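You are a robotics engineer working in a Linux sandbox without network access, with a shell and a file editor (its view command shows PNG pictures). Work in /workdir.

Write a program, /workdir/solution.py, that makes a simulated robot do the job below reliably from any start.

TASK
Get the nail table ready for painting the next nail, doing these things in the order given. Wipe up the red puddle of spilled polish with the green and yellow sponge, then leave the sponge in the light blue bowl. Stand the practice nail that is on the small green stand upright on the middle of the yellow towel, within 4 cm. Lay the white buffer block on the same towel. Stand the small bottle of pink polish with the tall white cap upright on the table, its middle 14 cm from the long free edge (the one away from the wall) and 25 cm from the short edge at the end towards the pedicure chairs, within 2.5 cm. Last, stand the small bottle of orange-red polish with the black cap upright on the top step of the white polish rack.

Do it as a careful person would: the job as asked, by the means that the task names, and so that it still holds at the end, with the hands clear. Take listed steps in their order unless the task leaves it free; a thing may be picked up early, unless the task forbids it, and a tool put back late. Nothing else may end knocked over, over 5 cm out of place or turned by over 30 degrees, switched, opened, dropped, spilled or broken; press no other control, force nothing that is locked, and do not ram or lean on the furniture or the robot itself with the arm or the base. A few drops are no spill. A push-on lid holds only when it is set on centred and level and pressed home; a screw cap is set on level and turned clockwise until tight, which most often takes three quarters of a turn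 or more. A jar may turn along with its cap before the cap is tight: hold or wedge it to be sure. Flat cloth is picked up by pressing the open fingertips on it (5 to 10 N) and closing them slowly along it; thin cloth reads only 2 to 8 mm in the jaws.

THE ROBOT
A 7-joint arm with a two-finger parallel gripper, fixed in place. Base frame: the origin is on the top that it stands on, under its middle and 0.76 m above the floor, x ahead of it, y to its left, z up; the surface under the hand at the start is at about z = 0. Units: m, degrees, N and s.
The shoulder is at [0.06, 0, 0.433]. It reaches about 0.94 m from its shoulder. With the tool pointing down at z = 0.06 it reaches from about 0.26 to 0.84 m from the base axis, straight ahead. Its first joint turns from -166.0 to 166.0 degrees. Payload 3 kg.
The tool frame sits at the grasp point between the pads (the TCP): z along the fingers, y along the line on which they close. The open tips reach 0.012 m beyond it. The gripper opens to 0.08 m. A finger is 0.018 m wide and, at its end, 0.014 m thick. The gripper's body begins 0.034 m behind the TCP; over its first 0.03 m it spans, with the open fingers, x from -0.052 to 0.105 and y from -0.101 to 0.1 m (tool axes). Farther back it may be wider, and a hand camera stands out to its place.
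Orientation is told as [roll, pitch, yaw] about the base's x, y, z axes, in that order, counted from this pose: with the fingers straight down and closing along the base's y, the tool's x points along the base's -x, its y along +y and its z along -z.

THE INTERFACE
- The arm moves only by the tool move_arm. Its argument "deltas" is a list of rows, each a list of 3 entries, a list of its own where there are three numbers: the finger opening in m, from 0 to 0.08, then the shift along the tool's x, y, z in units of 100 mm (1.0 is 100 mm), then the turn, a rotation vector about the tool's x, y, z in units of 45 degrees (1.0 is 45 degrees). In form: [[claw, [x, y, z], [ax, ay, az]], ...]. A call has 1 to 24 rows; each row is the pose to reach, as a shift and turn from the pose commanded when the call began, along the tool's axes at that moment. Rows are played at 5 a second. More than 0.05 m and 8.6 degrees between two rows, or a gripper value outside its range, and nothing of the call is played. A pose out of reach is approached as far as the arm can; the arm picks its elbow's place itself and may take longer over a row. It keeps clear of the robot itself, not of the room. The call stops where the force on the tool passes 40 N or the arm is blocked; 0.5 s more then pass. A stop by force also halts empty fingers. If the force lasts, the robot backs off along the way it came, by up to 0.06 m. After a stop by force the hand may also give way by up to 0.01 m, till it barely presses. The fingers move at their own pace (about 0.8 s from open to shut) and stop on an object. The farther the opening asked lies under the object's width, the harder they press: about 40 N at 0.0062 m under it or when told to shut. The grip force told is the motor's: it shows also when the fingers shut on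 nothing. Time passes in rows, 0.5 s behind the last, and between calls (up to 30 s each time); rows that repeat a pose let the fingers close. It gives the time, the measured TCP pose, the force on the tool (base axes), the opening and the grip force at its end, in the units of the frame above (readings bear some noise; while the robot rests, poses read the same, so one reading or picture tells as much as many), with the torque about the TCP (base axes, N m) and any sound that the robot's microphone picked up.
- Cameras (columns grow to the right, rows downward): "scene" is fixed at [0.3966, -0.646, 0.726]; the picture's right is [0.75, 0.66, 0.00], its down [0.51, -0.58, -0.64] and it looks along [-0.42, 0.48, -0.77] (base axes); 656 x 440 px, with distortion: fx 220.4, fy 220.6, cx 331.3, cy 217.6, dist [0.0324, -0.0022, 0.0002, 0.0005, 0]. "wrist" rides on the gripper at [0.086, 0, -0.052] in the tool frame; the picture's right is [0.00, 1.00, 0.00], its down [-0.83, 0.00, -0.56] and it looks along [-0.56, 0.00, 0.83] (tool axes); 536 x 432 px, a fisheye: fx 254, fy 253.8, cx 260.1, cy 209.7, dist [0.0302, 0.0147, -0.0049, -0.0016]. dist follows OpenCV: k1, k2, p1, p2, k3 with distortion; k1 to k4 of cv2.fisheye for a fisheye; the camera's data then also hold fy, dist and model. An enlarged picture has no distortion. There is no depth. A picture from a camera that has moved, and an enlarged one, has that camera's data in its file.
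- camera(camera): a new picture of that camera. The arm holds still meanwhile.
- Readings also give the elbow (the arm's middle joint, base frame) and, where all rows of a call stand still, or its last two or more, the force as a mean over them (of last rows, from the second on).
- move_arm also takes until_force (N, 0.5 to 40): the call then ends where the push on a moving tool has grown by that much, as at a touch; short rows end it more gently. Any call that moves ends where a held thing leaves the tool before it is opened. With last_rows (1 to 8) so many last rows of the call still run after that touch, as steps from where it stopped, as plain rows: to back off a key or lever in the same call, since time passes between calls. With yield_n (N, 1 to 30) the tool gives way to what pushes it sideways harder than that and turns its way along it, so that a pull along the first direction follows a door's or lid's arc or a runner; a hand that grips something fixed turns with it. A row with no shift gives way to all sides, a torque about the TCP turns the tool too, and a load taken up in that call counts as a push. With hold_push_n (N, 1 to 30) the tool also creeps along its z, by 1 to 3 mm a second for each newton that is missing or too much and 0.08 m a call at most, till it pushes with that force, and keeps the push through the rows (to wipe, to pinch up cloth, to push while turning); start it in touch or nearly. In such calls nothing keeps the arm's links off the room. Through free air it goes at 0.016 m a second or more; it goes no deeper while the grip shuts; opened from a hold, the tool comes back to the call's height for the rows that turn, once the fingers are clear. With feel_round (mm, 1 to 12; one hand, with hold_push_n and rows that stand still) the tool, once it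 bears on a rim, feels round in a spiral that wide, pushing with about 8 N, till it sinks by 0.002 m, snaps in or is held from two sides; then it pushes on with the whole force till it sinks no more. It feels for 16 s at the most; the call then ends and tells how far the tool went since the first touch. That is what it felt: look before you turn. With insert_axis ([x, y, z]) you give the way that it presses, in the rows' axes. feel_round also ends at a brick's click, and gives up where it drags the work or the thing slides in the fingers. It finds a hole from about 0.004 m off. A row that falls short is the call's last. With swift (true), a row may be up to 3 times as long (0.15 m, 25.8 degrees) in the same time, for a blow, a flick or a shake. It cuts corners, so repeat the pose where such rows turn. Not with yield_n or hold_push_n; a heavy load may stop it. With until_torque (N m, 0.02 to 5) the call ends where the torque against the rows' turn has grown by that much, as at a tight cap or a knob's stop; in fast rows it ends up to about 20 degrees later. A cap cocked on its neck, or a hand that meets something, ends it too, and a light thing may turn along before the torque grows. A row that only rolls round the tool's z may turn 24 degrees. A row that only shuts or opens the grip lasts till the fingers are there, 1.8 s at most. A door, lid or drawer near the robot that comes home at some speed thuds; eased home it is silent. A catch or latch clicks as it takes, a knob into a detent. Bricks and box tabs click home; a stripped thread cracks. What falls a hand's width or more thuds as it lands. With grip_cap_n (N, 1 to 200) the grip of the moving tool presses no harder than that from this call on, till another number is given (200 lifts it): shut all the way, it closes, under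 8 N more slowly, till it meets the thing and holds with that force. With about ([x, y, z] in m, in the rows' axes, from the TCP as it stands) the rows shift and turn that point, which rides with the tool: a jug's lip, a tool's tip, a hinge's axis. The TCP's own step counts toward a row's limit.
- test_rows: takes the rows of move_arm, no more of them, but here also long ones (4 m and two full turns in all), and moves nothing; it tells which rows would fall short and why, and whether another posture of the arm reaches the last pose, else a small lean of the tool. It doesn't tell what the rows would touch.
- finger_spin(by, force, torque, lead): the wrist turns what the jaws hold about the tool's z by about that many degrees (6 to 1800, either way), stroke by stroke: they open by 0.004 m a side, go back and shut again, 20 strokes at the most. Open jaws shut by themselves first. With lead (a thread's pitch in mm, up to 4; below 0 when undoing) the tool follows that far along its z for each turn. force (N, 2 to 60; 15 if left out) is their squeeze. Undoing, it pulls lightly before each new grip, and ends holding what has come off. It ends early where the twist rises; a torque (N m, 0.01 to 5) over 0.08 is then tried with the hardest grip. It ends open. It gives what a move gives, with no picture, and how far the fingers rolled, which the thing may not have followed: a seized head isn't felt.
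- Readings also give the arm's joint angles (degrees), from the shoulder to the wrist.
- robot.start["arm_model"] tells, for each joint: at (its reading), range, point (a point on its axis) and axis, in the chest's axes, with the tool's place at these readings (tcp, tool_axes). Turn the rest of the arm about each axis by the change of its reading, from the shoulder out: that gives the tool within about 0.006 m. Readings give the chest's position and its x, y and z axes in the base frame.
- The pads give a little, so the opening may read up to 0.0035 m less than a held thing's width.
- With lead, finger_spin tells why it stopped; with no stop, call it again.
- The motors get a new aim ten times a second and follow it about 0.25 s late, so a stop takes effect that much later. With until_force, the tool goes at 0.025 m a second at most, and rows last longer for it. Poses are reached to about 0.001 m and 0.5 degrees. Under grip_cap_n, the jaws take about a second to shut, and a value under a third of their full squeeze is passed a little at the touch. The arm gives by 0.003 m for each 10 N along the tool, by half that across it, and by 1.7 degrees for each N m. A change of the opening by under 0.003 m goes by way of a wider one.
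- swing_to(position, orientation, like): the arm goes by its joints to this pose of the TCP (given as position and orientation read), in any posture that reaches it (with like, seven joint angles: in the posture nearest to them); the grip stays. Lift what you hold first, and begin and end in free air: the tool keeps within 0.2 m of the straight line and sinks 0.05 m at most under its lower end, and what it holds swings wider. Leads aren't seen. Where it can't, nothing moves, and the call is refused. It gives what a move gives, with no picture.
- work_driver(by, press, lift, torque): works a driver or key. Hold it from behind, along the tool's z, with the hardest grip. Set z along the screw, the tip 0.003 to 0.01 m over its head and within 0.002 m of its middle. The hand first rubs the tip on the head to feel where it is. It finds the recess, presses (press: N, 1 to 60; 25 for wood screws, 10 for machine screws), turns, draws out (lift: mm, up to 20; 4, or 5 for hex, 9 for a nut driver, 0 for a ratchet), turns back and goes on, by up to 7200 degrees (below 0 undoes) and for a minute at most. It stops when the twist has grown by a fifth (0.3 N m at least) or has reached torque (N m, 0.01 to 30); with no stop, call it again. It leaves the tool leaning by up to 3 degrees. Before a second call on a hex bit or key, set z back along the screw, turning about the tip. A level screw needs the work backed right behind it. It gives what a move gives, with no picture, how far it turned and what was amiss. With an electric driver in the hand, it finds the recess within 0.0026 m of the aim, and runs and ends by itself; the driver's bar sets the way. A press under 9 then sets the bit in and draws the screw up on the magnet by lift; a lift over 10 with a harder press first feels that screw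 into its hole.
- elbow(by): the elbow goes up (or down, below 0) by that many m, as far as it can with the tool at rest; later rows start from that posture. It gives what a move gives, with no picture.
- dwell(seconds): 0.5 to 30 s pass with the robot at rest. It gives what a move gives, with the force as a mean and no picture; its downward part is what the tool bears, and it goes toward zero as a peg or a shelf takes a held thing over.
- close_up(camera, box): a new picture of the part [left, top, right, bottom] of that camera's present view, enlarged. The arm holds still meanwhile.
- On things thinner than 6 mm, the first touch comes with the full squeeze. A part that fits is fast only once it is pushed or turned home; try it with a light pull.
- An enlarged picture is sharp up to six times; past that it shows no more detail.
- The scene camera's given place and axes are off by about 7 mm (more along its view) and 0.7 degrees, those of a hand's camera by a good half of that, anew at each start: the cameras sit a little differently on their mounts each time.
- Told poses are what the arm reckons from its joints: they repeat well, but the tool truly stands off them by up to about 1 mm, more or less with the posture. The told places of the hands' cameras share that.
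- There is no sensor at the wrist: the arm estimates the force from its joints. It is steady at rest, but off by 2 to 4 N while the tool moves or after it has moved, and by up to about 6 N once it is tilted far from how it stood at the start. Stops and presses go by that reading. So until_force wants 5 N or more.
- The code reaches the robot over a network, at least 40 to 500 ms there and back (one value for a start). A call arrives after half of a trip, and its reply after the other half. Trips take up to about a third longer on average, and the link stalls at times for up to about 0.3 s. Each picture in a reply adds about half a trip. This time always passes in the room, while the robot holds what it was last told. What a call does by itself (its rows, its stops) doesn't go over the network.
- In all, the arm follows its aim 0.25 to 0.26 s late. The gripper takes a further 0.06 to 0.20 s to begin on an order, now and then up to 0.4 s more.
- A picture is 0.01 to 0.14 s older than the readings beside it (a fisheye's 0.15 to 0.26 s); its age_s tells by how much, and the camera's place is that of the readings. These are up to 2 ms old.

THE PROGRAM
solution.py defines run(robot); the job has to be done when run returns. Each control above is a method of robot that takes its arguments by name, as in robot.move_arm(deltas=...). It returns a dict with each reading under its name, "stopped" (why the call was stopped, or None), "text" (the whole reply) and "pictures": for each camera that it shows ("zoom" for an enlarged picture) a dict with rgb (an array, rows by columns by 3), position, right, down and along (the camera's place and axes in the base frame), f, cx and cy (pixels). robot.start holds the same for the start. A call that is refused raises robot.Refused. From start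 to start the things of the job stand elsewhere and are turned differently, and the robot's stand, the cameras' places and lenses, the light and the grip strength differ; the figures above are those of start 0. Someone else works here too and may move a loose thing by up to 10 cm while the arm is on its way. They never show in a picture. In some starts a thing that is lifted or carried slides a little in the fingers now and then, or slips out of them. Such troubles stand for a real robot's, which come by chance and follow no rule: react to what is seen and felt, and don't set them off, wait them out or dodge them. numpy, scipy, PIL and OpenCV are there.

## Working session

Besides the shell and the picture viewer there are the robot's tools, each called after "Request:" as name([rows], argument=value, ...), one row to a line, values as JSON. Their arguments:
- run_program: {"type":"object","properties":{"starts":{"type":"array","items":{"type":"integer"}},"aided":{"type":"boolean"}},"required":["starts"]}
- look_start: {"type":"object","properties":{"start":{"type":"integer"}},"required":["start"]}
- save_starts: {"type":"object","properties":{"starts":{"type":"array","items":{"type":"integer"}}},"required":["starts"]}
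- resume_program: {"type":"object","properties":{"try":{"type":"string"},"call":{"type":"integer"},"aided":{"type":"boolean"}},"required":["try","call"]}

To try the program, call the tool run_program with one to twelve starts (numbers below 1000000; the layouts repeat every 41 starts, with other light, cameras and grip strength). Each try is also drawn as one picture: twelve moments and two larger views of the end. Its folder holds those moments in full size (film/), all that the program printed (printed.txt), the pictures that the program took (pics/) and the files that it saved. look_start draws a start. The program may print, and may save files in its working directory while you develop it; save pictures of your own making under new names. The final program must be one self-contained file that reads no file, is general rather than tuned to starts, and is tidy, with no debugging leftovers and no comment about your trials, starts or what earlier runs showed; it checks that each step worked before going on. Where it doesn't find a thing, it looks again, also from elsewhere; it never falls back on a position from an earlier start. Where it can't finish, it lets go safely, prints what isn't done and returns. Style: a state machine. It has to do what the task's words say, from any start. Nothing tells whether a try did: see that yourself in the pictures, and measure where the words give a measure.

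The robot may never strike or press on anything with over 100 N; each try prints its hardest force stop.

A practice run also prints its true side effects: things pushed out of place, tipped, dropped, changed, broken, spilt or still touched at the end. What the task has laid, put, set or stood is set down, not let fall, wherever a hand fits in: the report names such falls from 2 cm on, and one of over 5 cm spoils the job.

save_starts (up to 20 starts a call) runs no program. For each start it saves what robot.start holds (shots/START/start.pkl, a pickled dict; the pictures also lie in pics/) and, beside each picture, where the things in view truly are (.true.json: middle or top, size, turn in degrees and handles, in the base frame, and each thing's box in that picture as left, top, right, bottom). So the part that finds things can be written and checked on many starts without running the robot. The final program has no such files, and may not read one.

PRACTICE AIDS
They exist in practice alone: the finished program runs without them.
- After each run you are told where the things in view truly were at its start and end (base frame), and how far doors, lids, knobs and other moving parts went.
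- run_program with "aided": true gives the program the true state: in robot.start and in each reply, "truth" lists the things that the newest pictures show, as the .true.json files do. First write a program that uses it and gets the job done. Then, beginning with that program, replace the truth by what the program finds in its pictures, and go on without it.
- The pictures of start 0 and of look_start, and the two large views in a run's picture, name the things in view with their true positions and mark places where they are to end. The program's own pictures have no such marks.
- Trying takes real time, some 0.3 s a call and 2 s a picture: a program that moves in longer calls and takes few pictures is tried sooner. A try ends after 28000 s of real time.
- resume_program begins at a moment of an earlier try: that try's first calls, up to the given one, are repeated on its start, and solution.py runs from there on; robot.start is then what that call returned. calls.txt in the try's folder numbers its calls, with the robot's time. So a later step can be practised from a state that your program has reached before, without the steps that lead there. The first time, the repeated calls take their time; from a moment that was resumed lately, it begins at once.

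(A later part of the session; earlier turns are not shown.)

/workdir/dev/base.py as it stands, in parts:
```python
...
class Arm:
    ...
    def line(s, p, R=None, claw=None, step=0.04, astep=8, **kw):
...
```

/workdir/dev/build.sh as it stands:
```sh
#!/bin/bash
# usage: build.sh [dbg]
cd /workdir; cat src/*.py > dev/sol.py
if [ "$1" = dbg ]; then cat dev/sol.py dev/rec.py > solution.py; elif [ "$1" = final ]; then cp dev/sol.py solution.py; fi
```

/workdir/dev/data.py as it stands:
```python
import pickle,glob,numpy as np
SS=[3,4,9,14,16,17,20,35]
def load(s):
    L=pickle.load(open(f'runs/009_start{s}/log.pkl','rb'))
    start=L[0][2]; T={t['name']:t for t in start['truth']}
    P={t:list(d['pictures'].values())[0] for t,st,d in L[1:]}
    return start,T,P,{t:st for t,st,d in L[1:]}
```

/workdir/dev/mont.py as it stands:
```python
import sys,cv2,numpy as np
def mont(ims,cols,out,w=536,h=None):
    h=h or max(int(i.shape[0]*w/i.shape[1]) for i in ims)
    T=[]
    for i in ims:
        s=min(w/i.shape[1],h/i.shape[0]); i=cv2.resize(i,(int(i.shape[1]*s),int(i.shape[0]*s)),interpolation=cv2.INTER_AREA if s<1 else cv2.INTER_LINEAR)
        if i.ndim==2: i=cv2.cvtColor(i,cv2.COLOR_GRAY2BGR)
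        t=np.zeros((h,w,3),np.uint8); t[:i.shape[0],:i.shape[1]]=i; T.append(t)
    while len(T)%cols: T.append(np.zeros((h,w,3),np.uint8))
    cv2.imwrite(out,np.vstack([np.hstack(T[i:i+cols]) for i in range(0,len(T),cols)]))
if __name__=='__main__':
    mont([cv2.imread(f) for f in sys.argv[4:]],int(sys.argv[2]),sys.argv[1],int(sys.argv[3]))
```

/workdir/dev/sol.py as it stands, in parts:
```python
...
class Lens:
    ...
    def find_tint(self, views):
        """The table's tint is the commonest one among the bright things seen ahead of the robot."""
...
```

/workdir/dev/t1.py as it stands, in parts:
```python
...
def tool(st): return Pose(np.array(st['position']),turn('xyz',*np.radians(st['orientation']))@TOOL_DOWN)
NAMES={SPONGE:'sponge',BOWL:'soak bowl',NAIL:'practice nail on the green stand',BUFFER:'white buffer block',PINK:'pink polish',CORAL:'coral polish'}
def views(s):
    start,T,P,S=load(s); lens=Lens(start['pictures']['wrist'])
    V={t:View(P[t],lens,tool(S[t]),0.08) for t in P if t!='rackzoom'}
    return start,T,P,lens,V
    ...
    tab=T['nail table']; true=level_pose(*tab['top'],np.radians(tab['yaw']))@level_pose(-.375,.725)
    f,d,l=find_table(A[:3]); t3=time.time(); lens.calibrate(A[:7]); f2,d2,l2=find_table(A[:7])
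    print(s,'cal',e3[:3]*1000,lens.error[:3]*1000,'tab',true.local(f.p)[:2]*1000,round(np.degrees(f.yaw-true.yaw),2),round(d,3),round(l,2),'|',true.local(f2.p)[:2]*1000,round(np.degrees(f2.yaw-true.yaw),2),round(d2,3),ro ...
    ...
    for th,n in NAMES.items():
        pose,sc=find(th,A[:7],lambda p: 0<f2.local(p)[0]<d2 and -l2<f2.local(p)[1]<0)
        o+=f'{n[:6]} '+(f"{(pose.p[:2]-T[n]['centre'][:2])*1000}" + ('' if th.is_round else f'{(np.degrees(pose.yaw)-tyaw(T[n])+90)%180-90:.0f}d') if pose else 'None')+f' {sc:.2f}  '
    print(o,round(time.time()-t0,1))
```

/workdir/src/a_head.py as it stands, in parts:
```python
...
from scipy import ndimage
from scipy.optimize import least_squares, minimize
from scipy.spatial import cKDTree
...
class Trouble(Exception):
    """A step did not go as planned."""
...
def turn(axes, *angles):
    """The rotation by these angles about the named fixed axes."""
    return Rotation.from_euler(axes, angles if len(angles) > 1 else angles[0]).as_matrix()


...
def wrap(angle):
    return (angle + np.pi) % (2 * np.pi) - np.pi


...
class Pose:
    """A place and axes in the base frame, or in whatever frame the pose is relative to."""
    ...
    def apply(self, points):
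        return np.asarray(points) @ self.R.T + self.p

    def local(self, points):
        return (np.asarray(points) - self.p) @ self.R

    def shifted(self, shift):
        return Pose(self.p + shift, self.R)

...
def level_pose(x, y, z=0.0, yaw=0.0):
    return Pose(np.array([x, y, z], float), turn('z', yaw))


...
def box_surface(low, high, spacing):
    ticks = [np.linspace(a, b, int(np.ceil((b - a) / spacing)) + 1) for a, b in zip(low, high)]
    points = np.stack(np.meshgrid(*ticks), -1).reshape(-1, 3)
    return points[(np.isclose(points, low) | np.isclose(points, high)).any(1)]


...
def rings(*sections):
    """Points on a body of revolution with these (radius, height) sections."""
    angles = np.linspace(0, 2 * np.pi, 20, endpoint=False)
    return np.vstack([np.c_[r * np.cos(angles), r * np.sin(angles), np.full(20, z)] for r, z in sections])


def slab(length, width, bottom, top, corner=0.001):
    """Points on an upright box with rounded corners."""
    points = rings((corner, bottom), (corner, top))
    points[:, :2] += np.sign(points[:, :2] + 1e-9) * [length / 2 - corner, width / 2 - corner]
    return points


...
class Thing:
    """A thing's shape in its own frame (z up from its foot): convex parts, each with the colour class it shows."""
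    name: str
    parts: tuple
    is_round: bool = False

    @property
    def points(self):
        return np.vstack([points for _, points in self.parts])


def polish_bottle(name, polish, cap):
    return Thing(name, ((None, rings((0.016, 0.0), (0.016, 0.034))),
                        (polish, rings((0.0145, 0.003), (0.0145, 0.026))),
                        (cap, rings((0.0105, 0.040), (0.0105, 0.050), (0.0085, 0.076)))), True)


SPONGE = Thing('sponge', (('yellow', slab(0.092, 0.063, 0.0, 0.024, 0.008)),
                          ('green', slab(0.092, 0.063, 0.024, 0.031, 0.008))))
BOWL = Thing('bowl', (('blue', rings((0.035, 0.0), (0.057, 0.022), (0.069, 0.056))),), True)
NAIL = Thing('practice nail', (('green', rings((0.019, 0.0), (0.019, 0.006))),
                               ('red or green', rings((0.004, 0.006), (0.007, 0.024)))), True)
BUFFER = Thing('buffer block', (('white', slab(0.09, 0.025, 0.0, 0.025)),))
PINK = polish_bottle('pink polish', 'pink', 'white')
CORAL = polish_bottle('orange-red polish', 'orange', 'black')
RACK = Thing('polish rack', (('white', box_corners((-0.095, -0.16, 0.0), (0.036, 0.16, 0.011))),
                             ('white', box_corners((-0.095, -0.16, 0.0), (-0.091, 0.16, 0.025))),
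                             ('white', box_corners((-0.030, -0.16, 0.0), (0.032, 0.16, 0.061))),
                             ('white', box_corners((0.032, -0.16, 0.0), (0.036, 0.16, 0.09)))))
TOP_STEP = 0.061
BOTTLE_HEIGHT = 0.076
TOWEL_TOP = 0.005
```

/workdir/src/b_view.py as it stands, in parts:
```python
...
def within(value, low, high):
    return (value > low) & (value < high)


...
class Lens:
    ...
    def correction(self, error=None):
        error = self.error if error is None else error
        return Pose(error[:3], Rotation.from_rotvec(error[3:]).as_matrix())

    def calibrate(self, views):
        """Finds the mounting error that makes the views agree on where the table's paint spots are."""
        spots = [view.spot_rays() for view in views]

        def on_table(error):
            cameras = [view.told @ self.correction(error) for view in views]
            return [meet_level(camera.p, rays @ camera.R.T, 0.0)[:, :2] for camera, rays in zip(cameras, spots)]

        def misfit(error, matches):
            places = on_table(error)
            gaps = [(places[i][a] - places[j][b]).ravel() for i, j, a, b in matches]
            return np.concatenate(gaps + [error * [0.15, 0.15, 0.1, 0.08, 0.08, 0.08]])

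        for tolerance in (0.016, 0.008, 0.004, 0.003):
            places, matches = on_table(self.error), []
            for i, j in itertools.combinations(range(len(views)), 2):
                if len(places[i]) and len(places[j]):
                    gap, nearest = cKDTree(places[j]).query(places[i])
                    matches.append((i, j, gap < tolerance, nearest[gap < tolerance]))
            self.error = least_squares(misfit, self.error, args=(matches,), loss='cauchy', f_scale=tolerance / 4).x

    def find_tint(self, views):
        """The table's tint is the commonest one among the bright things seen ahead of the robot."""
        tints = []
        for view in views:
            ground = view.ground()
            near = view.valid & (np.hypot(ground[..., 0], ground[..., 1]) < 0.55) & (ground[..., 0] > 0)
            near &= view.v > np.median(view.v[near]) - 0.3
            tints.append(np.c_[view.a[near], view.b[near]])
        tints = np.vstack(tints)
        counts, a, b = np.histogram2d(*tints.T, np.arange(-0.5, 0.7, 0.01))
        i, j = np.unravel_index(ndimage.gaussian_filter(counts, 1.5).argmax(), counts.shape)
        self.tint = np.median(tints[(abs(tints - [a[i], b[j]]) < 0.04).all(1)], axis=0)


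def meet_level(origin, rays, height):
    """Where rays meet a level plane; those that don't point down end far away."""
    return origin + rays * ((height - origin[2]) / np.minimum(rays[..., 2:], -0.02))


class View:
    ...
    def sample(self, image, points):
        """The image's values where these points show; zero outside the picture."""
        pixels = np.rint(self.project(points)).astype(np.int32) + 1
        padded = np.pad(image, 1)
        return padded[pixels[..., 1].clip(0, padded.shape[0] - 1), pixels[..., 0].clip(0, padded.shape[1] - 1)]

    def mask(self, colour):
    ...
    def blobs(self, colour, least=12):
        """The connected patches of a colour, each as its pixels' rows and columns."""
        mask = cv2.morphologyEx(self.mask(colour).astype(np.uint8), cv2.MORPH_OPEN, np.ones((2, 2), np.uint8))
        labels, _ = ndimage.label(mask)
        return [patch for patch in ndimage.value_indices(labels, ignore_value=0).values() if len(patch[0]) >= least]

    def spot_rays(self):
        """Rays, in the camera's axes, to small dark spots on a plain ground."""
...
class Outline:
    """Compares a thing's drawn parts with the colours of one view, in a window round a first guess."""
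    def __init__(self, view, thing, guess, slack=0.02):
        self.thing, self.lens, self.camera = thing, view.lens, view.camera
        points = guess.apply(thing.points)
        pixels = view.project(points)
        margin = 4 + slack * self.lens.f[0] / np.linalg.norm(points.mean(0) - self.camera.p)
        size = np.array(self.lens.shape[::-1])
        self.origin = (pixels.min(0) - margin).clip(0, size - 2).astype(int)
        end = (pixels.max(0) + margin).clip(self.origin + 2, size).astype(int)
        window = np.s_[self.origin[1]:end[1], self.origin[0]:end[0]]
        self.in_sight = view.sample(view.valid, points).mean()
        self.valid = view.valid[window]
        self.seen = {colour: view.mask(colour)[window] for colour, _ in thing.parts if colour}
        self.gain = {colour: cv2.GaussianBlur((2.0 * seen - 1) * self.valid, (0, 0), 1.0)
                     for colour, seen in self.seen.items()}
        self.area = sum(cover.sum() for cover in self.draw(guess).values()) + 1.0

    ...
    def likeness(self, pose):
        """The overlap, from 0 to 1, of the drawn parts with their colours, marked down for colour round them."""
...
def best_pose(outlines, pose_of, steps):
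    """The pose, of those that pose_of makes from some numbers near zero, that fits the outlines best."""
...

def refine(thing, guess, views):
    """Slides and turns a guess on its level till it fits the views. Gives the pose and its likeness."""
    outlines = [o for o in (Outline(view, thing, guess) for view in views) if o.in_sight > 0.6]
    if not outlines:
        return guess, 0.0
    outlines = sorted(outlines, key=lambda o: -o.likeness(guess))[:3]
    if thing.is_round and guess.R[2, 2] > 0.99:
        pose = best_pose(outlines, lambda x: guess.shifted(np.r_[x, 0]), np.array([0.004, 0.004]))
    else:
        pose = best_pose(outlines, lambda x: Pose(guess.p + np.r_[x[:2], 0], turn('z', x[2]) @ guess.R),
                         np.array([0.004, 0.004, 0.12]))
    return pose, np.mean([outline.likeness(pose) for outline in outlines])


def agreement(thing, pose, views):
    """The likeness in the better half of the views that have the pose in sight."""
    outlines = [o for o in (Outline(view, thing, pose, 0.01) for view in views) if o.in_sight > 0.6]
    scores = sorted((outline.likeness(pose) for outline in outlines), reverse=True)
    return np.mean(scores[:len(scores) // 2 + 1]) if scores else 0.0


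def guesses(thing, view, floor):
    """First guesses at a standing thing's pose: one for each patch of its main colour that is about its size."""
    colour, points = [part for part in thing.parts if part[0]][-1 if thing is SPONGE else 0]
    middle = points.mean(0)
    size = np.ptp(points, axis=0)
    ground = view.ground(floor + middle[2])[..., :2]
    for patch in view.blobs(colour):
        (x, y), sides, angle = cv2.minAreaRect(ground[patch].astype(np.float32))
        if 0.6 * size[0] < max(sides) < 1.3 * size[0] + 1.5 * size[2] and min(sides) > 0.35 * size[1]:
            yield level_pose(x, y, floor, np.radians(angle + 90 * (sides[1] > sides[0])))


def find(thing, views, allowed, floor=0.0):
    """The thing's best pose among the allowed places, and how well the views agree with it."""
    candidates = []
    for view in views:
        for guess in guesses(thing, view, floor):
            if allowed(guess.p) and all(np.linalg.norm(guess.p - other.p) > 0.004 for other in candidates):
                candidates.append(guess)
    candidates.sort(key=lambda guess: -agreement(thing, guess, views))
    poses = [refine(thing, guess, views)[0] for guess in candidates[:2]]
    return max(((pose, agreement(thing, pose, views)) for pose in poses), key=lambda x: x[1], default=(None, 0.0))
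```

View /workdir/dev/m.png

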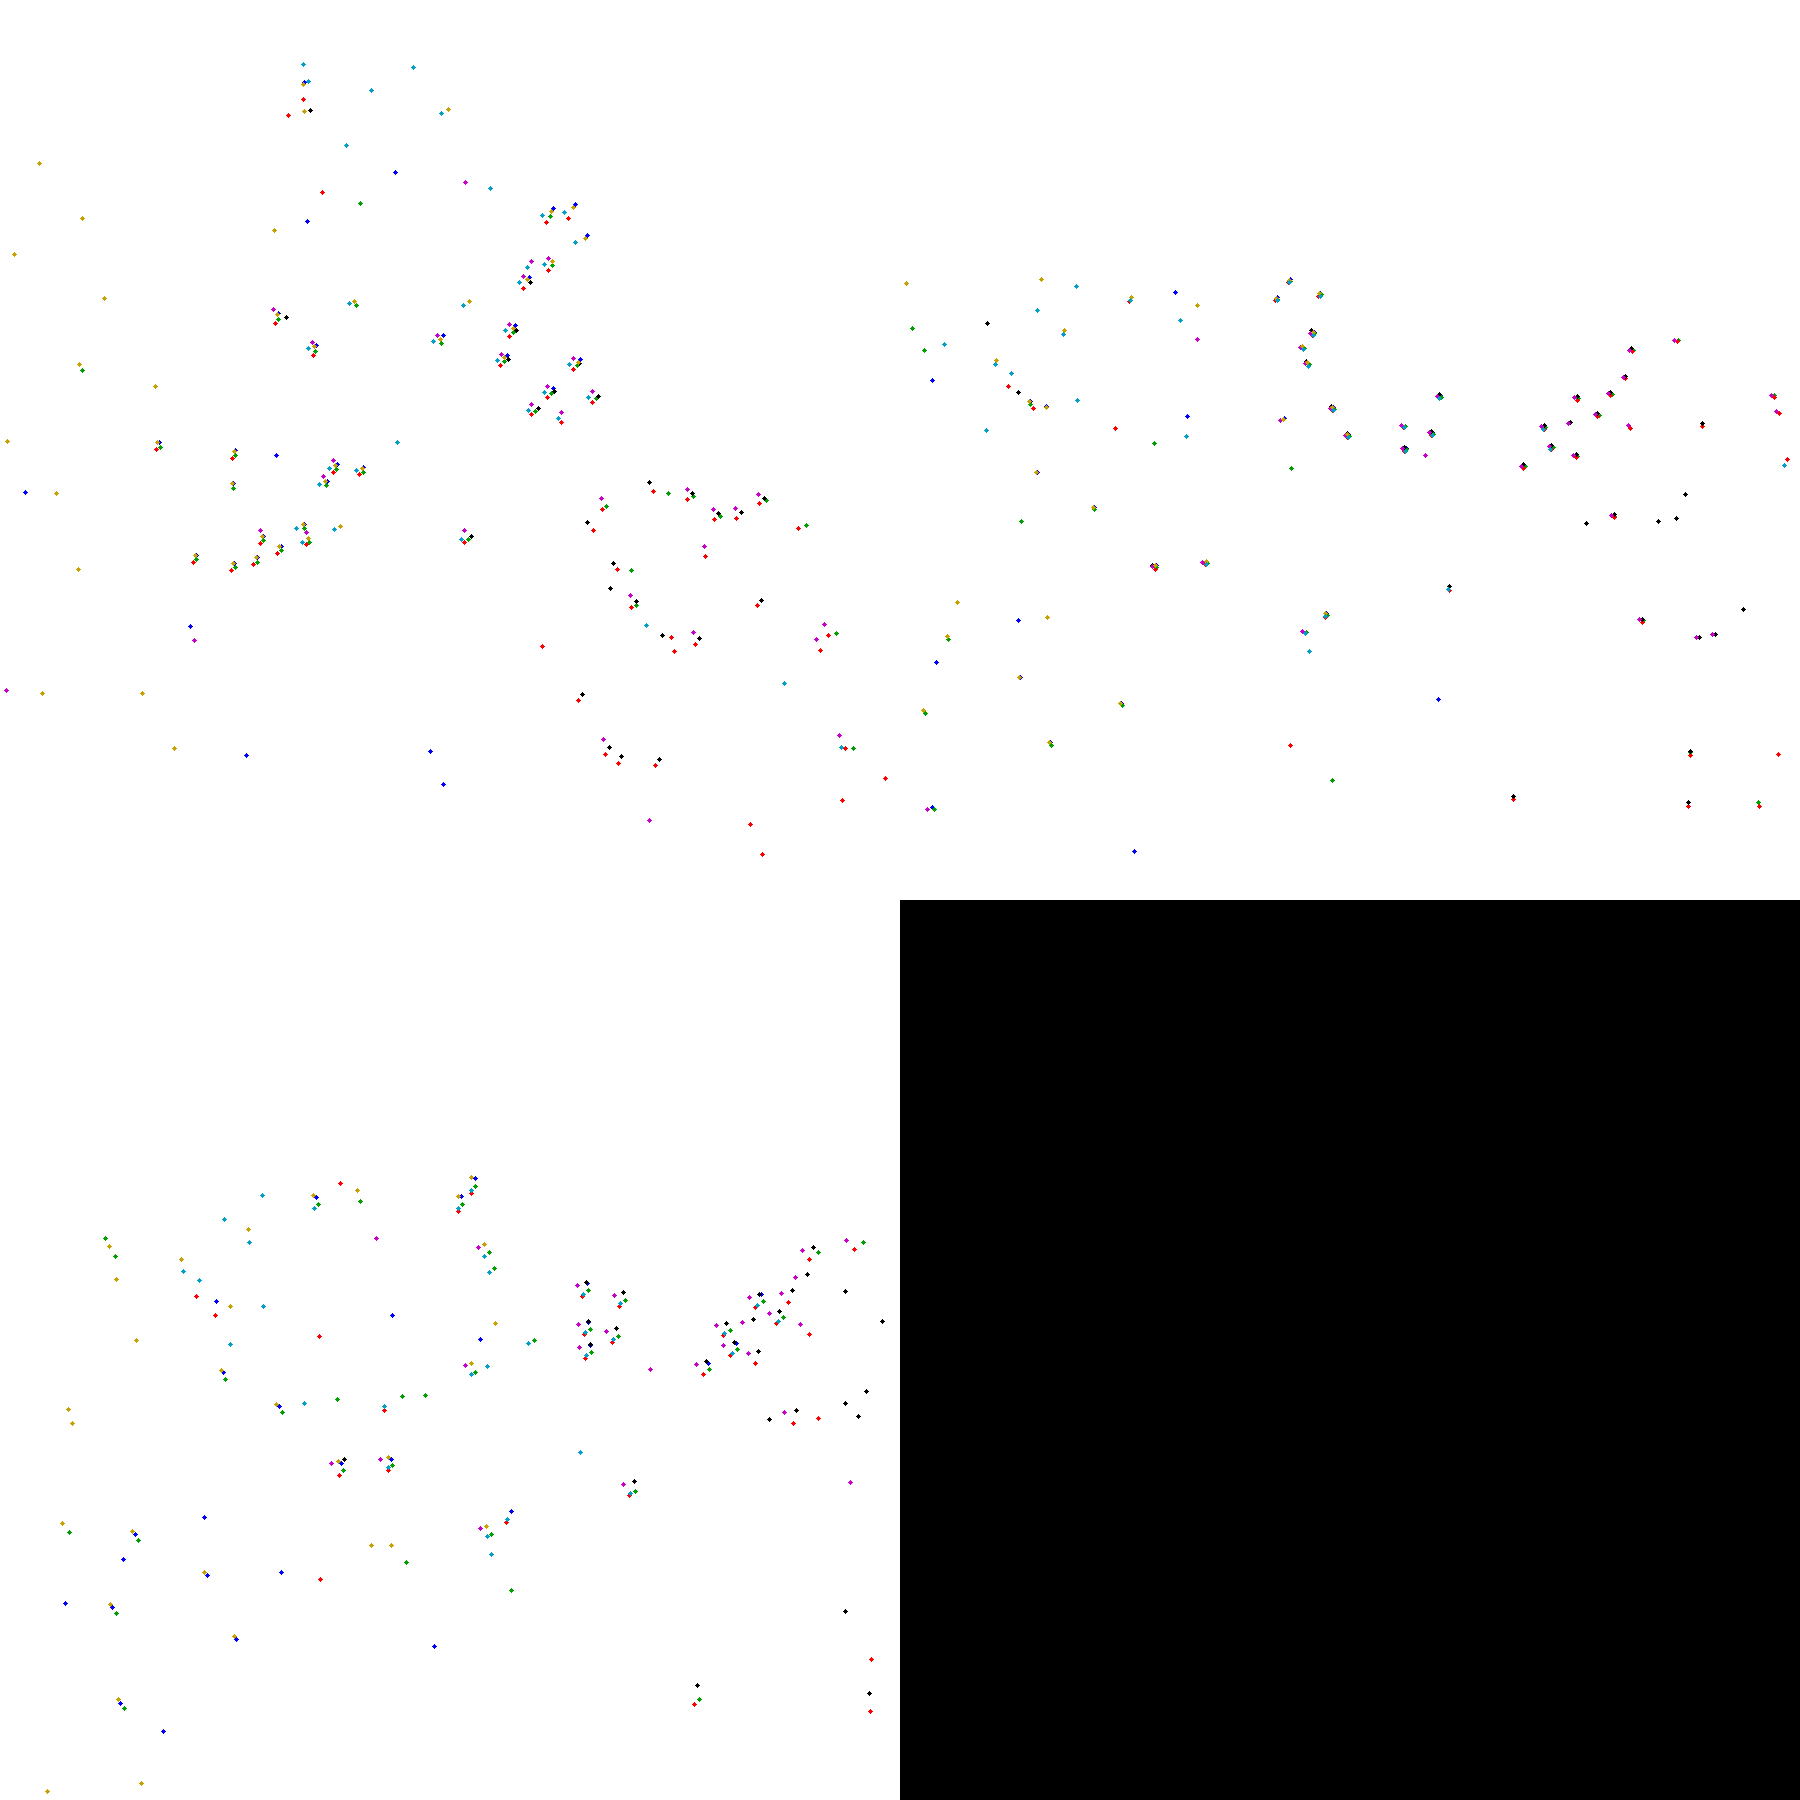

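```bash
cd /workdir; python3 - <<'E'
import re
s=open('src/b_view.py').read()
a=s.index('    def calibrate(self, views):'); b=s.index('    def find_tint')
s=s[:a]+'''    def calibrate(self, views):
        """Finds the mounting error that makes the views agree on where the table's paint spots are."""
        spots = [view.spot_rays() for view in views]
        owner = np.repeat(np.arange(len(views)), [len(rays) for rays in spots])
        stiffness = np.repeat([0.004, 0.007], 3) ** -2.0

        def on_table(error):
            cameras = [view.told @ self.correction(error) for view in views]
            return np.vstack([meet_level(c.p, rays @ c.R.T, 0.0)[:, :2] for c, rays in zip(cameras, spots)])

        for spread in np.geomspace(0.012, 0.0015, 30):
            places = on_table(self.error)
            slopes = np.dstack([(on_table(self.error + step) - places) / 1e-4 for step in 1e-4 * np.eye(6)])
            pairs = cKDTree(places).query_pairs(3 * spread, output_type='ndarray')
            i, j = pairs[owner[pairs[:, 0]] != owner[pairs[:, 1]]].T
            gaps, slopes = places[i] - places[j], slopes[i] - slopes[j]
            weights = np.exp(-0.5 * (gaps ** 2).sum(1) / spread ** 2) / spread ** 2 / len(views)
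            self.error = self.error - np.linalg.solve(
                np.einsum('n,nai,naj->ij', weights, slopes, slopes) + np.diag(stiffness),
                np.einsum('n,nai,na->i', weights, slopes, gaps) + stiffness * self.error)

'''+s[b:]
open('src/b_view.py','w').write(s)
s=open('src/a_head.py').read()
s=s.replace('from scipy.optimize import least_squares, minimize','from scipy.optimize import minimize')
s=s.replace('TOP_STEP = 0.061\n','TABLE_DEPTH, TABLE_LENGTH = 0.75, 1.45\nTOP_STEP = 0.061\n')
open('src/a_head.py','w').write(s)
E
cat > src/c_table.py <<'E'


# --------------------------------------------------------------------------------------------------- the table
# The table's frame has its origin at the corner of the long free edge and the end by the pedicure chairs, which
# is the left end as one faces the wall. Its x points to the wall and its y to the left: the table lies at y < 0.

def level_grid(xs, ys, z=0.0):
    return np.dstack(np.meshgrid(xs, ys, [z], indexing='ij'))


def share_seen(views, colours, points):
    """For each point, the share of the views with it in sight that show one of these colours there."""
    hits = sum(view.sample(np.any([view.mask(c) for c in colours], 0), points).astype(float) for view in views)
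    return hits / np.maximum(sum(view.sample(view.valid, points).astype(float) for view in views), 1)


def guess_table(views):
    """The table's frame, roughly: where a top of its size covers most table and least floor, and meets the wall."""
    cell, half = 0.01, 150
    ticks = cell * np.arange(-half, half + 1)
    top, floor, wall = (share_seen(views, colours, level_grid(ticks, ticks))
                        for colours in (('table', 'yellow'), ('floor',), ('wall',)))
    depth, length = round(TABLE_DEPTH / cell), round(TABLE_LENGTH / cell)
    fits = []
    for degrees in range(0, 360, 2):
        spin = cv2.getRotationMatrix2D((half, half), -degrees, 1.0)
        inside, behind = (cv2.warpAffine(image, spin, top.shape) for image in (top - floor - wall, wall - floor))
        score = cv2.boxFilter(inside, -1, (length, depth), anchor=(length - 1, 0), normalize=False)
        score[:-depth] += cv2.boxFilter(behind, -1, (length, 15), anchor=(length - 1, 0), normalize=False)[depth:]
        i, j = np.unravel_index(score.argmax(), score.shape)
        fits.append((score[i, j], degrees, ticks[i], ticks[j]))
    score, degrees, x, y = max(fits)
    if score < 0.2 * depth * length:
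        raise Trouble('the table is not in sight')
    return level_pose(0, 0, 0, np.radians(degrees)) @ level_pose(x, y)


def table_edge(views, frame, along, place):
    """Offset and slope of the step from table to no table; place(along, outward) gives table coordinates."""
    outward = np.arange(-0.15, 0.15, 0.002)
    points = np.dstack(np.broadcast_arrays(*place(along[:, None], outward), 0.0))
    share = share_seen(views, ('table', 'yellow'), frame.apply(points))
    step = ndimage.correlate1d(share, np.r_[np.ones(10), -np.ones(10)] / 10, mode='nearest')
    clear = step.max(1) > 0.5
    along, across = along[clear], outward[step.argmax(1)][clear] - 0.001
    lines = [np.polyfit(along[[i, j]], across[[i, j]], 1)
             for i, j in itertools.combinations(range(0, len(along), 4), 2) if along[j] - along[i] > 0.1]
    lines = [line for line in lines if abs(line[0]) < 0.08]
    if not lines:
        raise Trouble("the table's edge is not in sight")
    on_line = max((abs(np.polyval(line, along) - across) < 0.004 for line in lines), key=np.sum)
    return np.polyfit(along[on_line], across[on_line], 1)[::-1]


def fit_table(views, frame):
    """Sets a rough frame of the table true on the free edge and on the end."""
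    for _ in range(2):
        offset, slope = table_edge(views, frame, np.arange(-TABLE_LENGTH, 0, 0.01), lambda along, out: (-out, along))
        frame = frame @ level_pose(-offset, 0, 0, np.arctan(slope))
    offset, slope = table_edge(views, frame, np.arange(0.02, TABLE_DEPTH - 0.1, 0.005), lambda *place: place)
    return frame @ level_pose(0, offset + slope * TABLE_DEPTH / 3)


def is_on_table(frame, points, margin=0.0):
    x, y, _ = np.moveaxis(frame.local(points), -1, 0)
    return within(x, margin, TABLE_DEPTH - margin) & within(-y, margin, TABLE_LENGTH - margin)
E
python3 - <<'E'
s=open('/workdir/dev/t1.py').read()
a=s.index("    f,d,l=find_table"); b=s.index("    o='   '")
s=s[:a]+'''    f=guess_table(A[:3]); t3=time.time(); lens.calibrate(A[:7]); f2=fit_table(A[:7],f)
    print(s,'cal',e3[:3]*1000,lens.error[:3]*1000,np.degrees(lens.error[3:]),'tab',true.local(f.p)[:2]*1000,round(np.degrees(wrap(f.yaw-true.yaw)),2),'|',true.local(f2.p)[:2]*1000,round(np.degrees(wrap(f2.yaw-true.yaw)),2),'t',np.diff([t0,t1,t2,t3]))
'''+s[b:]
s=s.replace("0<f2.local(p)[0]<d2 and -l2<f2.local(p)[1]<0","is_on_table(f2,p)")
open('/workdir/dev/t1.py','w').write(s)
E
dev/build.sh; python3 dev/t1.py
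```

```text
3 cal [0.5 1.5 1.3] [ 0.4  2.1 -2.3] [-0.3  0.5 -0. ] tab [  4.1 -11.7] 1.0 | [1.3 8.1] -0.18 t [0.6 0.1 0.3]
   sponge [-0.4  0.2]-0d 0.88  soak b [-0.7 -0.5] 0.83  practi [ 0.1 -0.9] 0.52  white  [-0.2  1. ]0d 0.81  pink p [-0.8  0.6] 0.55  coral  [1.8 1.4] 0.61   0.8
4 cal [-2.2 -0.2  0.1] [-3.4 -4.6  5.3] [0.1 0.1 0. ] tab [ 10. -10.] 0.0 | [0.6 0.6] 0.03 t [0.5 0.1 0.3]
   sponge [ 0.6 -0.4]0d 0.92  soak b [ 1.  -0.5] 0.95  practi [0.8 0.2] 0.57  white  [ 0.6 -0.2]1d 0.85  pink p [-0.7 -0.6] 0.65  coral  [-0.3 -0.3] 0.70   0.8
9 cal [-1.9 -3.7 -2.6] [-2.8 -2.  -6.5] [0.1 0.1 0.2] tab [0. 0.] 0.0 | [-0.   5.8] -0.07 t [0.5 0.1 0.3]
   sponge [-0.5  0.6]1d 0.88  soak b [-0.8  1.3] 0.86  practi [-0.  3.] 0.50  white  [0.5 0.5]-0d 0.84  pink p [-2.5  2.6] 0.62  coral  [-0.3  1.5] 0.59   0.7
14 cal [3.5 2.5 1.9] [2.8 2.1 1.3] [ 0.2 -0.1 -0. ] tab [10.  0.] 0.0 | [1.5 5.5] -0.04 t [0.5 0.1 0.3]
   sponge [-0.   1.2]-0d 0.87  soak b [-0.6 -3.7] 0.78  practi [1.8 1.2] 0.55  white  [0.6 1.2]1d 0.85  pink p [-0.5  1.3] 0.69  coral  [-0.2  1.5] 0.67   0.7
16 cal [-0.8  3.9  2.9] [-2.3  0.5  7. ] [ 0.1 -0.2  0.2] tab [10.  0.] 0.0 | [2.7 5.4] -0.11 t [0.5 0.1 0.3]
   sponge [0.8 0.9]-0d 0.91  soak b [0.6 1.2] 0.90  practi [1.2 1.2] 0.55  white  [629.8 345.3]-55d 0.55  pink p [0.2 0.2] 0.64  coral  [0.2 0.9] 0.69   0.7
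17 cal [3.1 3.7 2.7] [3.4 1.1 5.7] [-0.  -0.1 -0. ] tab [ 10. -10.] 0.0 | [ 2.7 -0.9] -0.04 t [0.5 0.1 0.4]
   sponge [ 0.4 -1.2]-0d 0.92  soak b [ 0.2 -0.1] 0.92  practi [-0.3  0.7] 0.56  white  [-1.8 -0. ]3d 0.73  pink p [0.2 0.2] 0.58  coral  [1.1 0.6] 0.67   0.7
20 cal [2.3 1.1 0.7] [ 1.8  1.9 -2.3] [-0.1 -0.3  0.1] tab [ 3.2 -2.8] 1.0 | [-0.4 -4.7] 0.29 t [0.5 0.1 0.3]
   sponge [ 1.2 -1.6]-0d 0.90  soak b [ 1.2 -1.6] 0.84  practi [ 0.5 -0.7] 0.54  white  [2.6 2.8]-0d 0.73  pink p [ 0.8 -1.2] 0.55  coral  [ 1.4 -0.4] 0.64   0.7
35 cal [3.5 2.8 2.4] [ 3.6  4.8 -1.7] [0.1 0.4 0.2] tab [ 10. -10.] 0.0 | [1.5 2.7] -0.08 t [0.5 0.1 0.3]
   sponge [0.1 0.6]-0d 0.85  soak b [-0.5  0.6] 0.82  practi [0.3 0.7] 0.52  white  [0.5 0.9]1d 0.84  pink p [-1.2  1.2] 0.56  coral  [-0.2  0.2] 0.62   0.7
```

```bash
cd /workdir; cat > dev/t3.py <<'E'
import sys; sys.path.insert(0,'dev')
from t1 import *
np.set_printoptions(precision=1,suppress=True,linewidth=200)
ims=[]
for s in SS:
    start,T,P,lens,V=views(s); A=list(V.values()); lens.find_tint(A[:3]); lens.calibrate(A[:7]); f=fit_table(A[:7],guess_table(A[:3]))
    v=V['e5'] if 'e5' in V else V['e4']
    im=cv2.cvtColor(P['e5' if 'e5' in V else 'e4']['rgb'],cv2.COLOR_RGB2BGR).copy()
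    o=im.copy(); o[v.mask('white')]=(255,0,255); o[v.mask('wall')]=(255,160,0); o[v.mask('table')]=(0,200,0)
    ims+= [im,o]
mont(ims,4,'dev/m.png',480,390)
E
python3 dev/t3.py
```

```text
(no output)
```

View /workdir/dev/m.png

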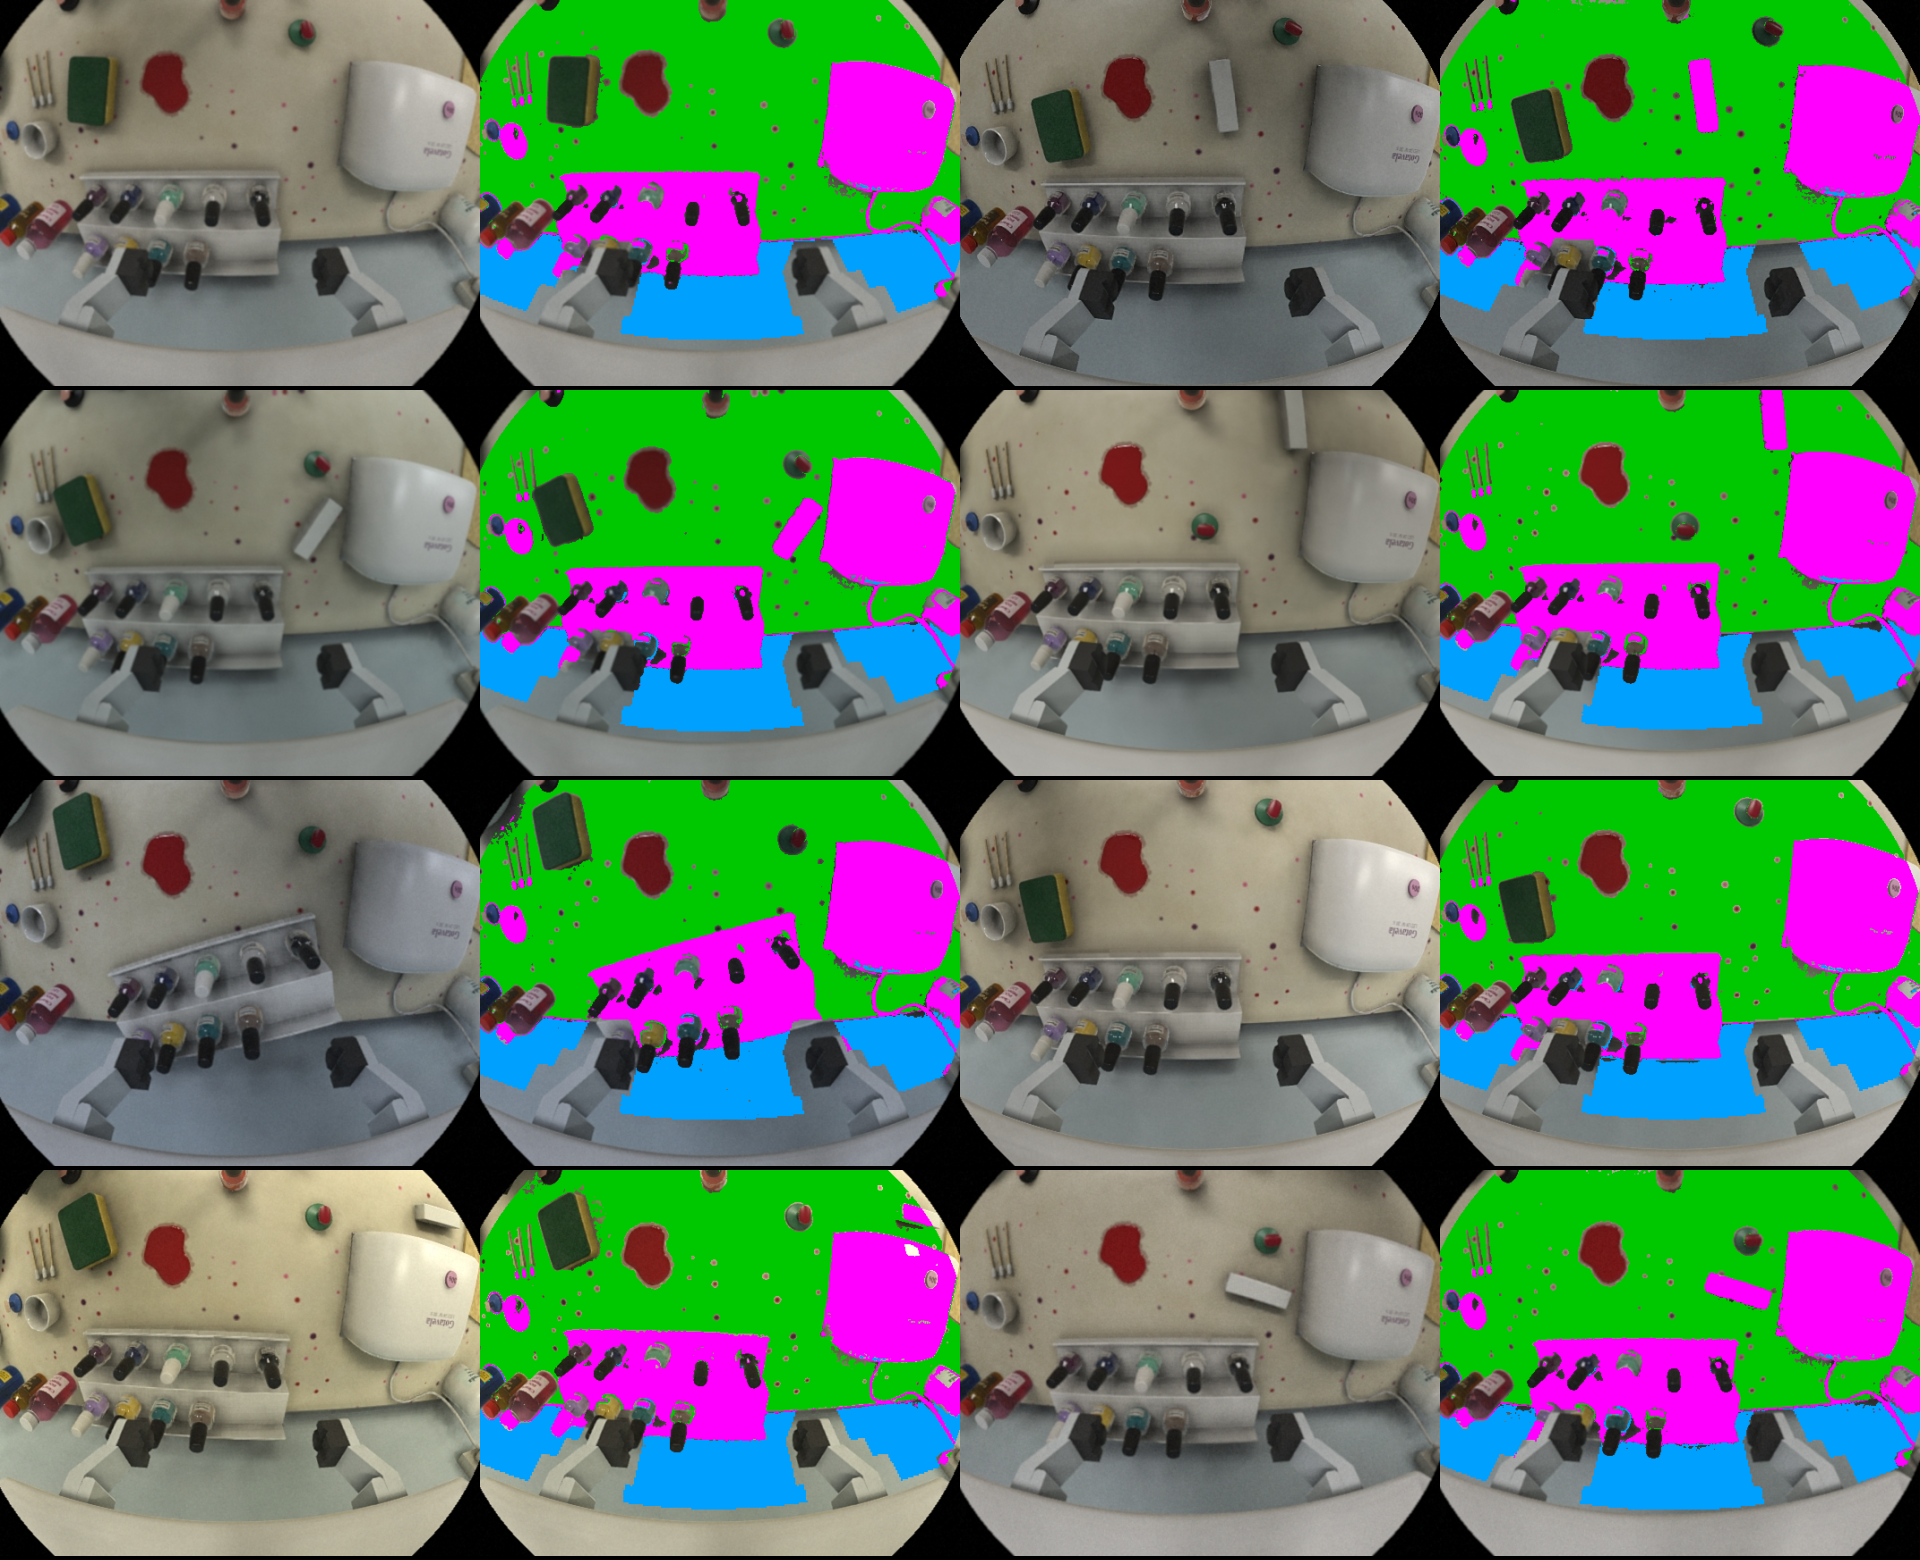

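```bash
cd /workdir; python3 - <<'E'
s=open('src/a_head.py').read()
a=s.index("RACK = Thing("); b=s.index("TABLE_DEPTH,")
s=s[:a]+'''TOWEL = Thing('towel', (('yellow', box_surface((-0.142, -0.142, 0.0), (0.142, 0.142, 0.004), 0.03)),))
RACK_BOXES = (((-0.095, -0.16, 0.0), (0.036, 0.16, 0.011)),             # from under the middle of its top step
              ((-0.095, -0.16, 0.0), (-0.091, 0.16, 0.025)),
              ((-0.030, -0.16, 0.0), (0.032, 0.16, 0.061)),
              ((0.032, -0.16, 0.0), (0.036, 0.16, 0.09)))
RACK = Thing('polish rack', tuple(('white', box_surface(low, high, 0.065)) for low, high in RACK_BOXES))
'''+s[b:]
s=s.replace('''        return np.vstack([points for _, points in self.parts])
''','''        return np.vstack([points for _, points in self.parts])

    @property
    def size(self):
        return np.ptp(self.points, axis=0)
''')
open('src/a_head.py','w').write(s)
s=open('src/b_view.py').read()
s=s.replace('''        self.gain = {colour: cv2.GaussianBlur((2.0 * seen - 1) * self.valid, (0, 0), 1.0)
                     for colour, seen in self.seen.items()}
''','''        loss = 0.4 * self.valid + 0.6 * (view.mask('table') | view.mask('wall'))[window]
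        self.gain = {colour: cv2.GaussianBlur(np.where(seen, 1.0, -loss), (0, 0), 1.0)
                     for colour, seen in self.seen.items()}
''')
a=s.index("def refine("); b=s.index("def agreement(")
s=s[:a]+'''def outlines_of(thing, pose, views, slack):
    return [o for o in (Outline(view, thing, pose, slack) for view in views) if o.in_sight > 0.5]


def refine(thing, guess, views):
    """Slides and turns a guess on its level till it fits the views."""
    step = max(0.004, 0.04 * thing.size.max())
    outlines = sorted(outlines_of(thing, guess, views, 5 * step), key=lambda o: -o.in_sight * o.likeness(guess))[:3]
    if thing.is_round and guess.R[2, 2] > 0.99:
        return best_pose(outlines, lambda x: guess.shifted(np.r_[x, 0]), np.array([step, step]))
    return best_pose(outlines, lambda x: Pose(guess.p + np.r_[x[:2], 0], turn('z', x[2]) @ guess.R),
                     np.array([step, step, 0.12]))


'''+s[b:]
s=s.replace('''    outlines = [o for o in (Outline(view, thing, pose, 0.01) for view in views) if o.in_sight > 0.6]
    scores = sorted((outline.likeness(pose) for outline in outlines), reverse=True)
''','''    scores = sorted((outline.likeness(pose) for outline in outlines_of(thing, pose, views, 0.01)), reverse=True)
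''')
a=s.index("def guesses(")
s=s[:a]+'''def guesses(thing, view, floor):
    """First guesses at a standing thing's pose, from the patches of its main colour that are about its size."""
    colour = next(colour for colour, _ in thing.parts if colour)
    points = np.vstack([points for other, points in thing.parts if other == colour])
    middle, size = (points.min(0) + points.max(0)) / 2, np.ptp(points, axis=0)
    length, width = max(size[:2]), min(size[:2])
    ground = view.ground(floor + middle[2])[..., :2]
    for patch in view.blobs(colour):
        (x, y), sides, angle = cv2.minAreaRect(ground[patch].astype(np.float32))
        if 0.6 * length < max(sides) < 1.3 * length + 1.5 * size[2] and min(sides) > 0.35 * width:
            yaw = np.radians(angle + 90 * ((sides[1] > sides[0]) != (size[1] > size[0])))
            for half in (0, np.pi) if abs(middle[0]) > 0.01 else (0,):
                yield level_pose(x, y, floor, yaw + half) @ level_pose(-middle[0], -middle[1])


def find(thing, views, allowed, floor=0.0):
    """The thing's best pose among the allowed places, and how well the views agree with it."""
    candidates = []
    for view in views:
        for guess in guesses(thing, view, floor):
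            if allowed(guess.p) and all(np.linalg.norm(guess.p - other.p) > 0.004 for other in candidates):
                candidates.append(guess)
    candidates.sort(key=lambda guess: -agreement(thing, guess, views))
    poses = [refine(thing, guess, views) for guess in candidates[:2]]
    return max(((pose, agreement(thing, pose, views)) for pose in poses), key=lambda x: x[1], default=(None, 0.0))
'''
open('src/b_view.py','w').write(s)
s=open('src/a_head.py').read()
a=s.index("SPONGE = Thing("); b=s.index("BOWL = ")
print(s[a:b])
E
grep -n "later parts hide" src/b_view.py
```

```text
SPONGE = Thing('sponge', (('yellow', slab(0.092, 0.063, 0.0, 0.024, 0.008)),
                          ('green', slab(0.092, 0.063, 0.024, 0.031, 0.008))))

196:        """How much of each pixel each colour covers; later parts hide earlier ones."""
```

```bash
cd /workdir; python3 - <<'E'
s=open('src/a_head.py').read()
s=s.replace('''    name: str
    parts: tuple''','''    name: str
    main_colour: str
    parts: tuple''')
a=s.index("def polish_bottle"); b=s.index("TABLE_DEPTH,")
s=s[:a]+'''def polish_bottle(name, polish, cap):
    return Thing(name, polish, ((None, rings((0.016, 0.0), (0.016, 0.034))),
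                                (polish, rings((0.0145, 0.003), (0.0145, 0.026))),
                                (cap, rings((0.0105, 0.040), (0.0105, 0.050), (0.0085, 0.076)))), True)


RACK_BOXES = (((-0.095, -0.16, 0.0), (0.036, 0.16, 0.011)),             # from under the middle of its top step
              ((-0.095, -0.16, 0.0), (-0.091, 0.16, 0.025)),
              ((-0.030, -0.16, 0.0), (0.032, 0.16, 0.061)),
              ((0.032, -0.16, 0.0), (0.036, 0.16, 0.09)))
RACK = Thing('polish rack', 'white', tuple(('white', box_surface(low, high, 0.065)) for low, high in RACK_BOXES))
TOWEL = Thing('towel', 'yellow', (('yellow', box_surface((-0.142, -0.142, 0.0), (0.142, 0.142, 0.004), 0.03)),))
SPONGE = Thing('sponge', 'green', (('yellow', slab(0.092, 0.063, 0.0, 0.024, 0.008)),
                                   ('green', slab(0.092, 0.063, 0.024, 0.031, 0.008))))
BOWL = Thing('bowl', 'blue', (('blue', rings((0.035, 0.0), (0.057, 0.022), (0.069, 0.056))),), True)
NAIL = Thing('practice nail', 'green', (('green', rings((0.019, 0.0), (0.019, 0.006))),
                                        ('red or green', rings((0.004, 0.006), (0.007, 0.024)))), True)
BUFFER = Thing('buffer block', 'white', (('white', slab(0.09, 0.025, 0.0, 0.025)),))
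PINK = polish_bottle('pink polish', 'pink', 'white')
CORAL = polish_bottle('orange-red polish', 'orange', 'black')
'''+s[b:]
open('src/a_head.py','w').write(s)
s=open('src/b_view.py').read()
s=s.replace('''    colour = next(colour for colour, _ in thing.parts if colour)
    points = np.vstack([points for other, points in thing.parts if other == colour])
''','''    points = np.vstack([points for colour, points in thing.parts if colour == thing.main_colour])
''').replace("for patch in view.blobs(colour):","for patch in view.blobs(thing.main_colour):")
open('src/b_view.py','w').write(s)
s=open('dev/t1.py').read()
s=s.replace("CORAL:'coral polish'}","CORAL:'coral polish',TOWEL:'yellow hand towel',RACK:'top step of the polish rack'}")
s=s.replace("T[n]['centre'][:2]","(T[n].get('centre') or T[n]['top'])[:2]").replace("A[:7],lambda","A[:8],lambda")
open('dev/t1.py','w').write(s)
E
dev/build.sh; python3 dev/t1.py | grep -v cal
```

```text
   sponge [-0.4  0.6]0d 0.90  soak b [-0.4 -0.5] 0.84  practi [-0.5 -0.2] 0.52  white  [0.6 0.4]1d 0.80  pink p [-0.3  1.1] 0.55  coral  [0.7 0.7] 0.60  yellow [9.4 5.3]-0d 0.79  top st [185.7 416.5]7d 0.74   1.5
   sponge [ 0.9 -0.6]0d 0.92  soak b [ 1.  -0.2] 0.93  practi [0.4 0.2] 0.58  white  [0.7 0.3]0d 0.87  pink p [-0.6 -0.6] 0.65  coral  [ 0.1 -0.5] 0.70  yellow [3.9 6.4]-0d 0.91  top st [ 5.6 -0.8]1d 0.73   1.3
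   sponge [-0.6  0.6]0d 0.89  soak b [-0.6  1.5] 0.86  practi [0.1 3. ] 0.50  white  [0.4 0.8]-1d 0.84  pink p [-2.2  2. ] 0.62  coral  [-0.7  0.8] 0.60  yellow [ 4.2 10.2]-1d 0.89  top st [-171.8  422.8]11d 0.72   1.3
   sponge [0.1 1.2]-0d 0.87  soak b [0.8 1. ] 0.78  practi [1.1 1.1] 0.54  white  [-0.3  1.8]0d 0.85  pink p [-0.3  1.3] 0.68  coral  [0.1 1.6] 0.67  yellow [4.4 7.7]-1d 0.92  top st [4.8 1.4]0d 0.75   1.3
   sponge [0.9 1. ]-0d 0.91  soak b [0.8 1.7] 0.90  practi [1.3 1.1] 0.55  white  [624.2 332.2]-61d 0.57  pink p [0.3 0.2] 0.64  coral  [0.4 1.2] 0.70  yellow [5.6 8.1]-1d 0.91  top st [4.1 1.6]0d 0.73   1.3
   sponge [ 0.3 -1.1]-0d 0.92  soak b [-0.   0.3] 0.92  practi [0.7 0.1] 0.56  white  [-1.6 -0.1]2d 0.73  pink p [ 0.2 -0.1] 0.58  coral  [1.5 0.8] 0.67  yellow [ 3.8 10.6]1d 0.78  top st [-169.8  423.5]10d 0.78   1.3
   sponge [ 1.4 -1.5]0d 0.90  soak b [ 2.1 -1.6] 0.84  practi [ 0.8 -0.3] 0.53  white  [3.  3.9]0d 0.69  pink p [ 0.7 -1. ] 0.55  coral  [ 1.4 -0.5] 0.66  yellow [10.6  3.8]-1d 0.80  top st [ 4.6 -3.6]1d 0.72   1.3
   sponge [0.1 0.6]-0d 0.85  soak b [1.1 0.5] 0.83  practi [0.  0.9] 0.54  white  [0.2 2.1]-0d 0.86  pink p [-1.1  1.1] 0.57  coral  [-0.5  1.2] 0.62  yellow [3.3 4.6]89d 0.91  top st [ 3.2 -1.2]0d 0.73   1.3
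```

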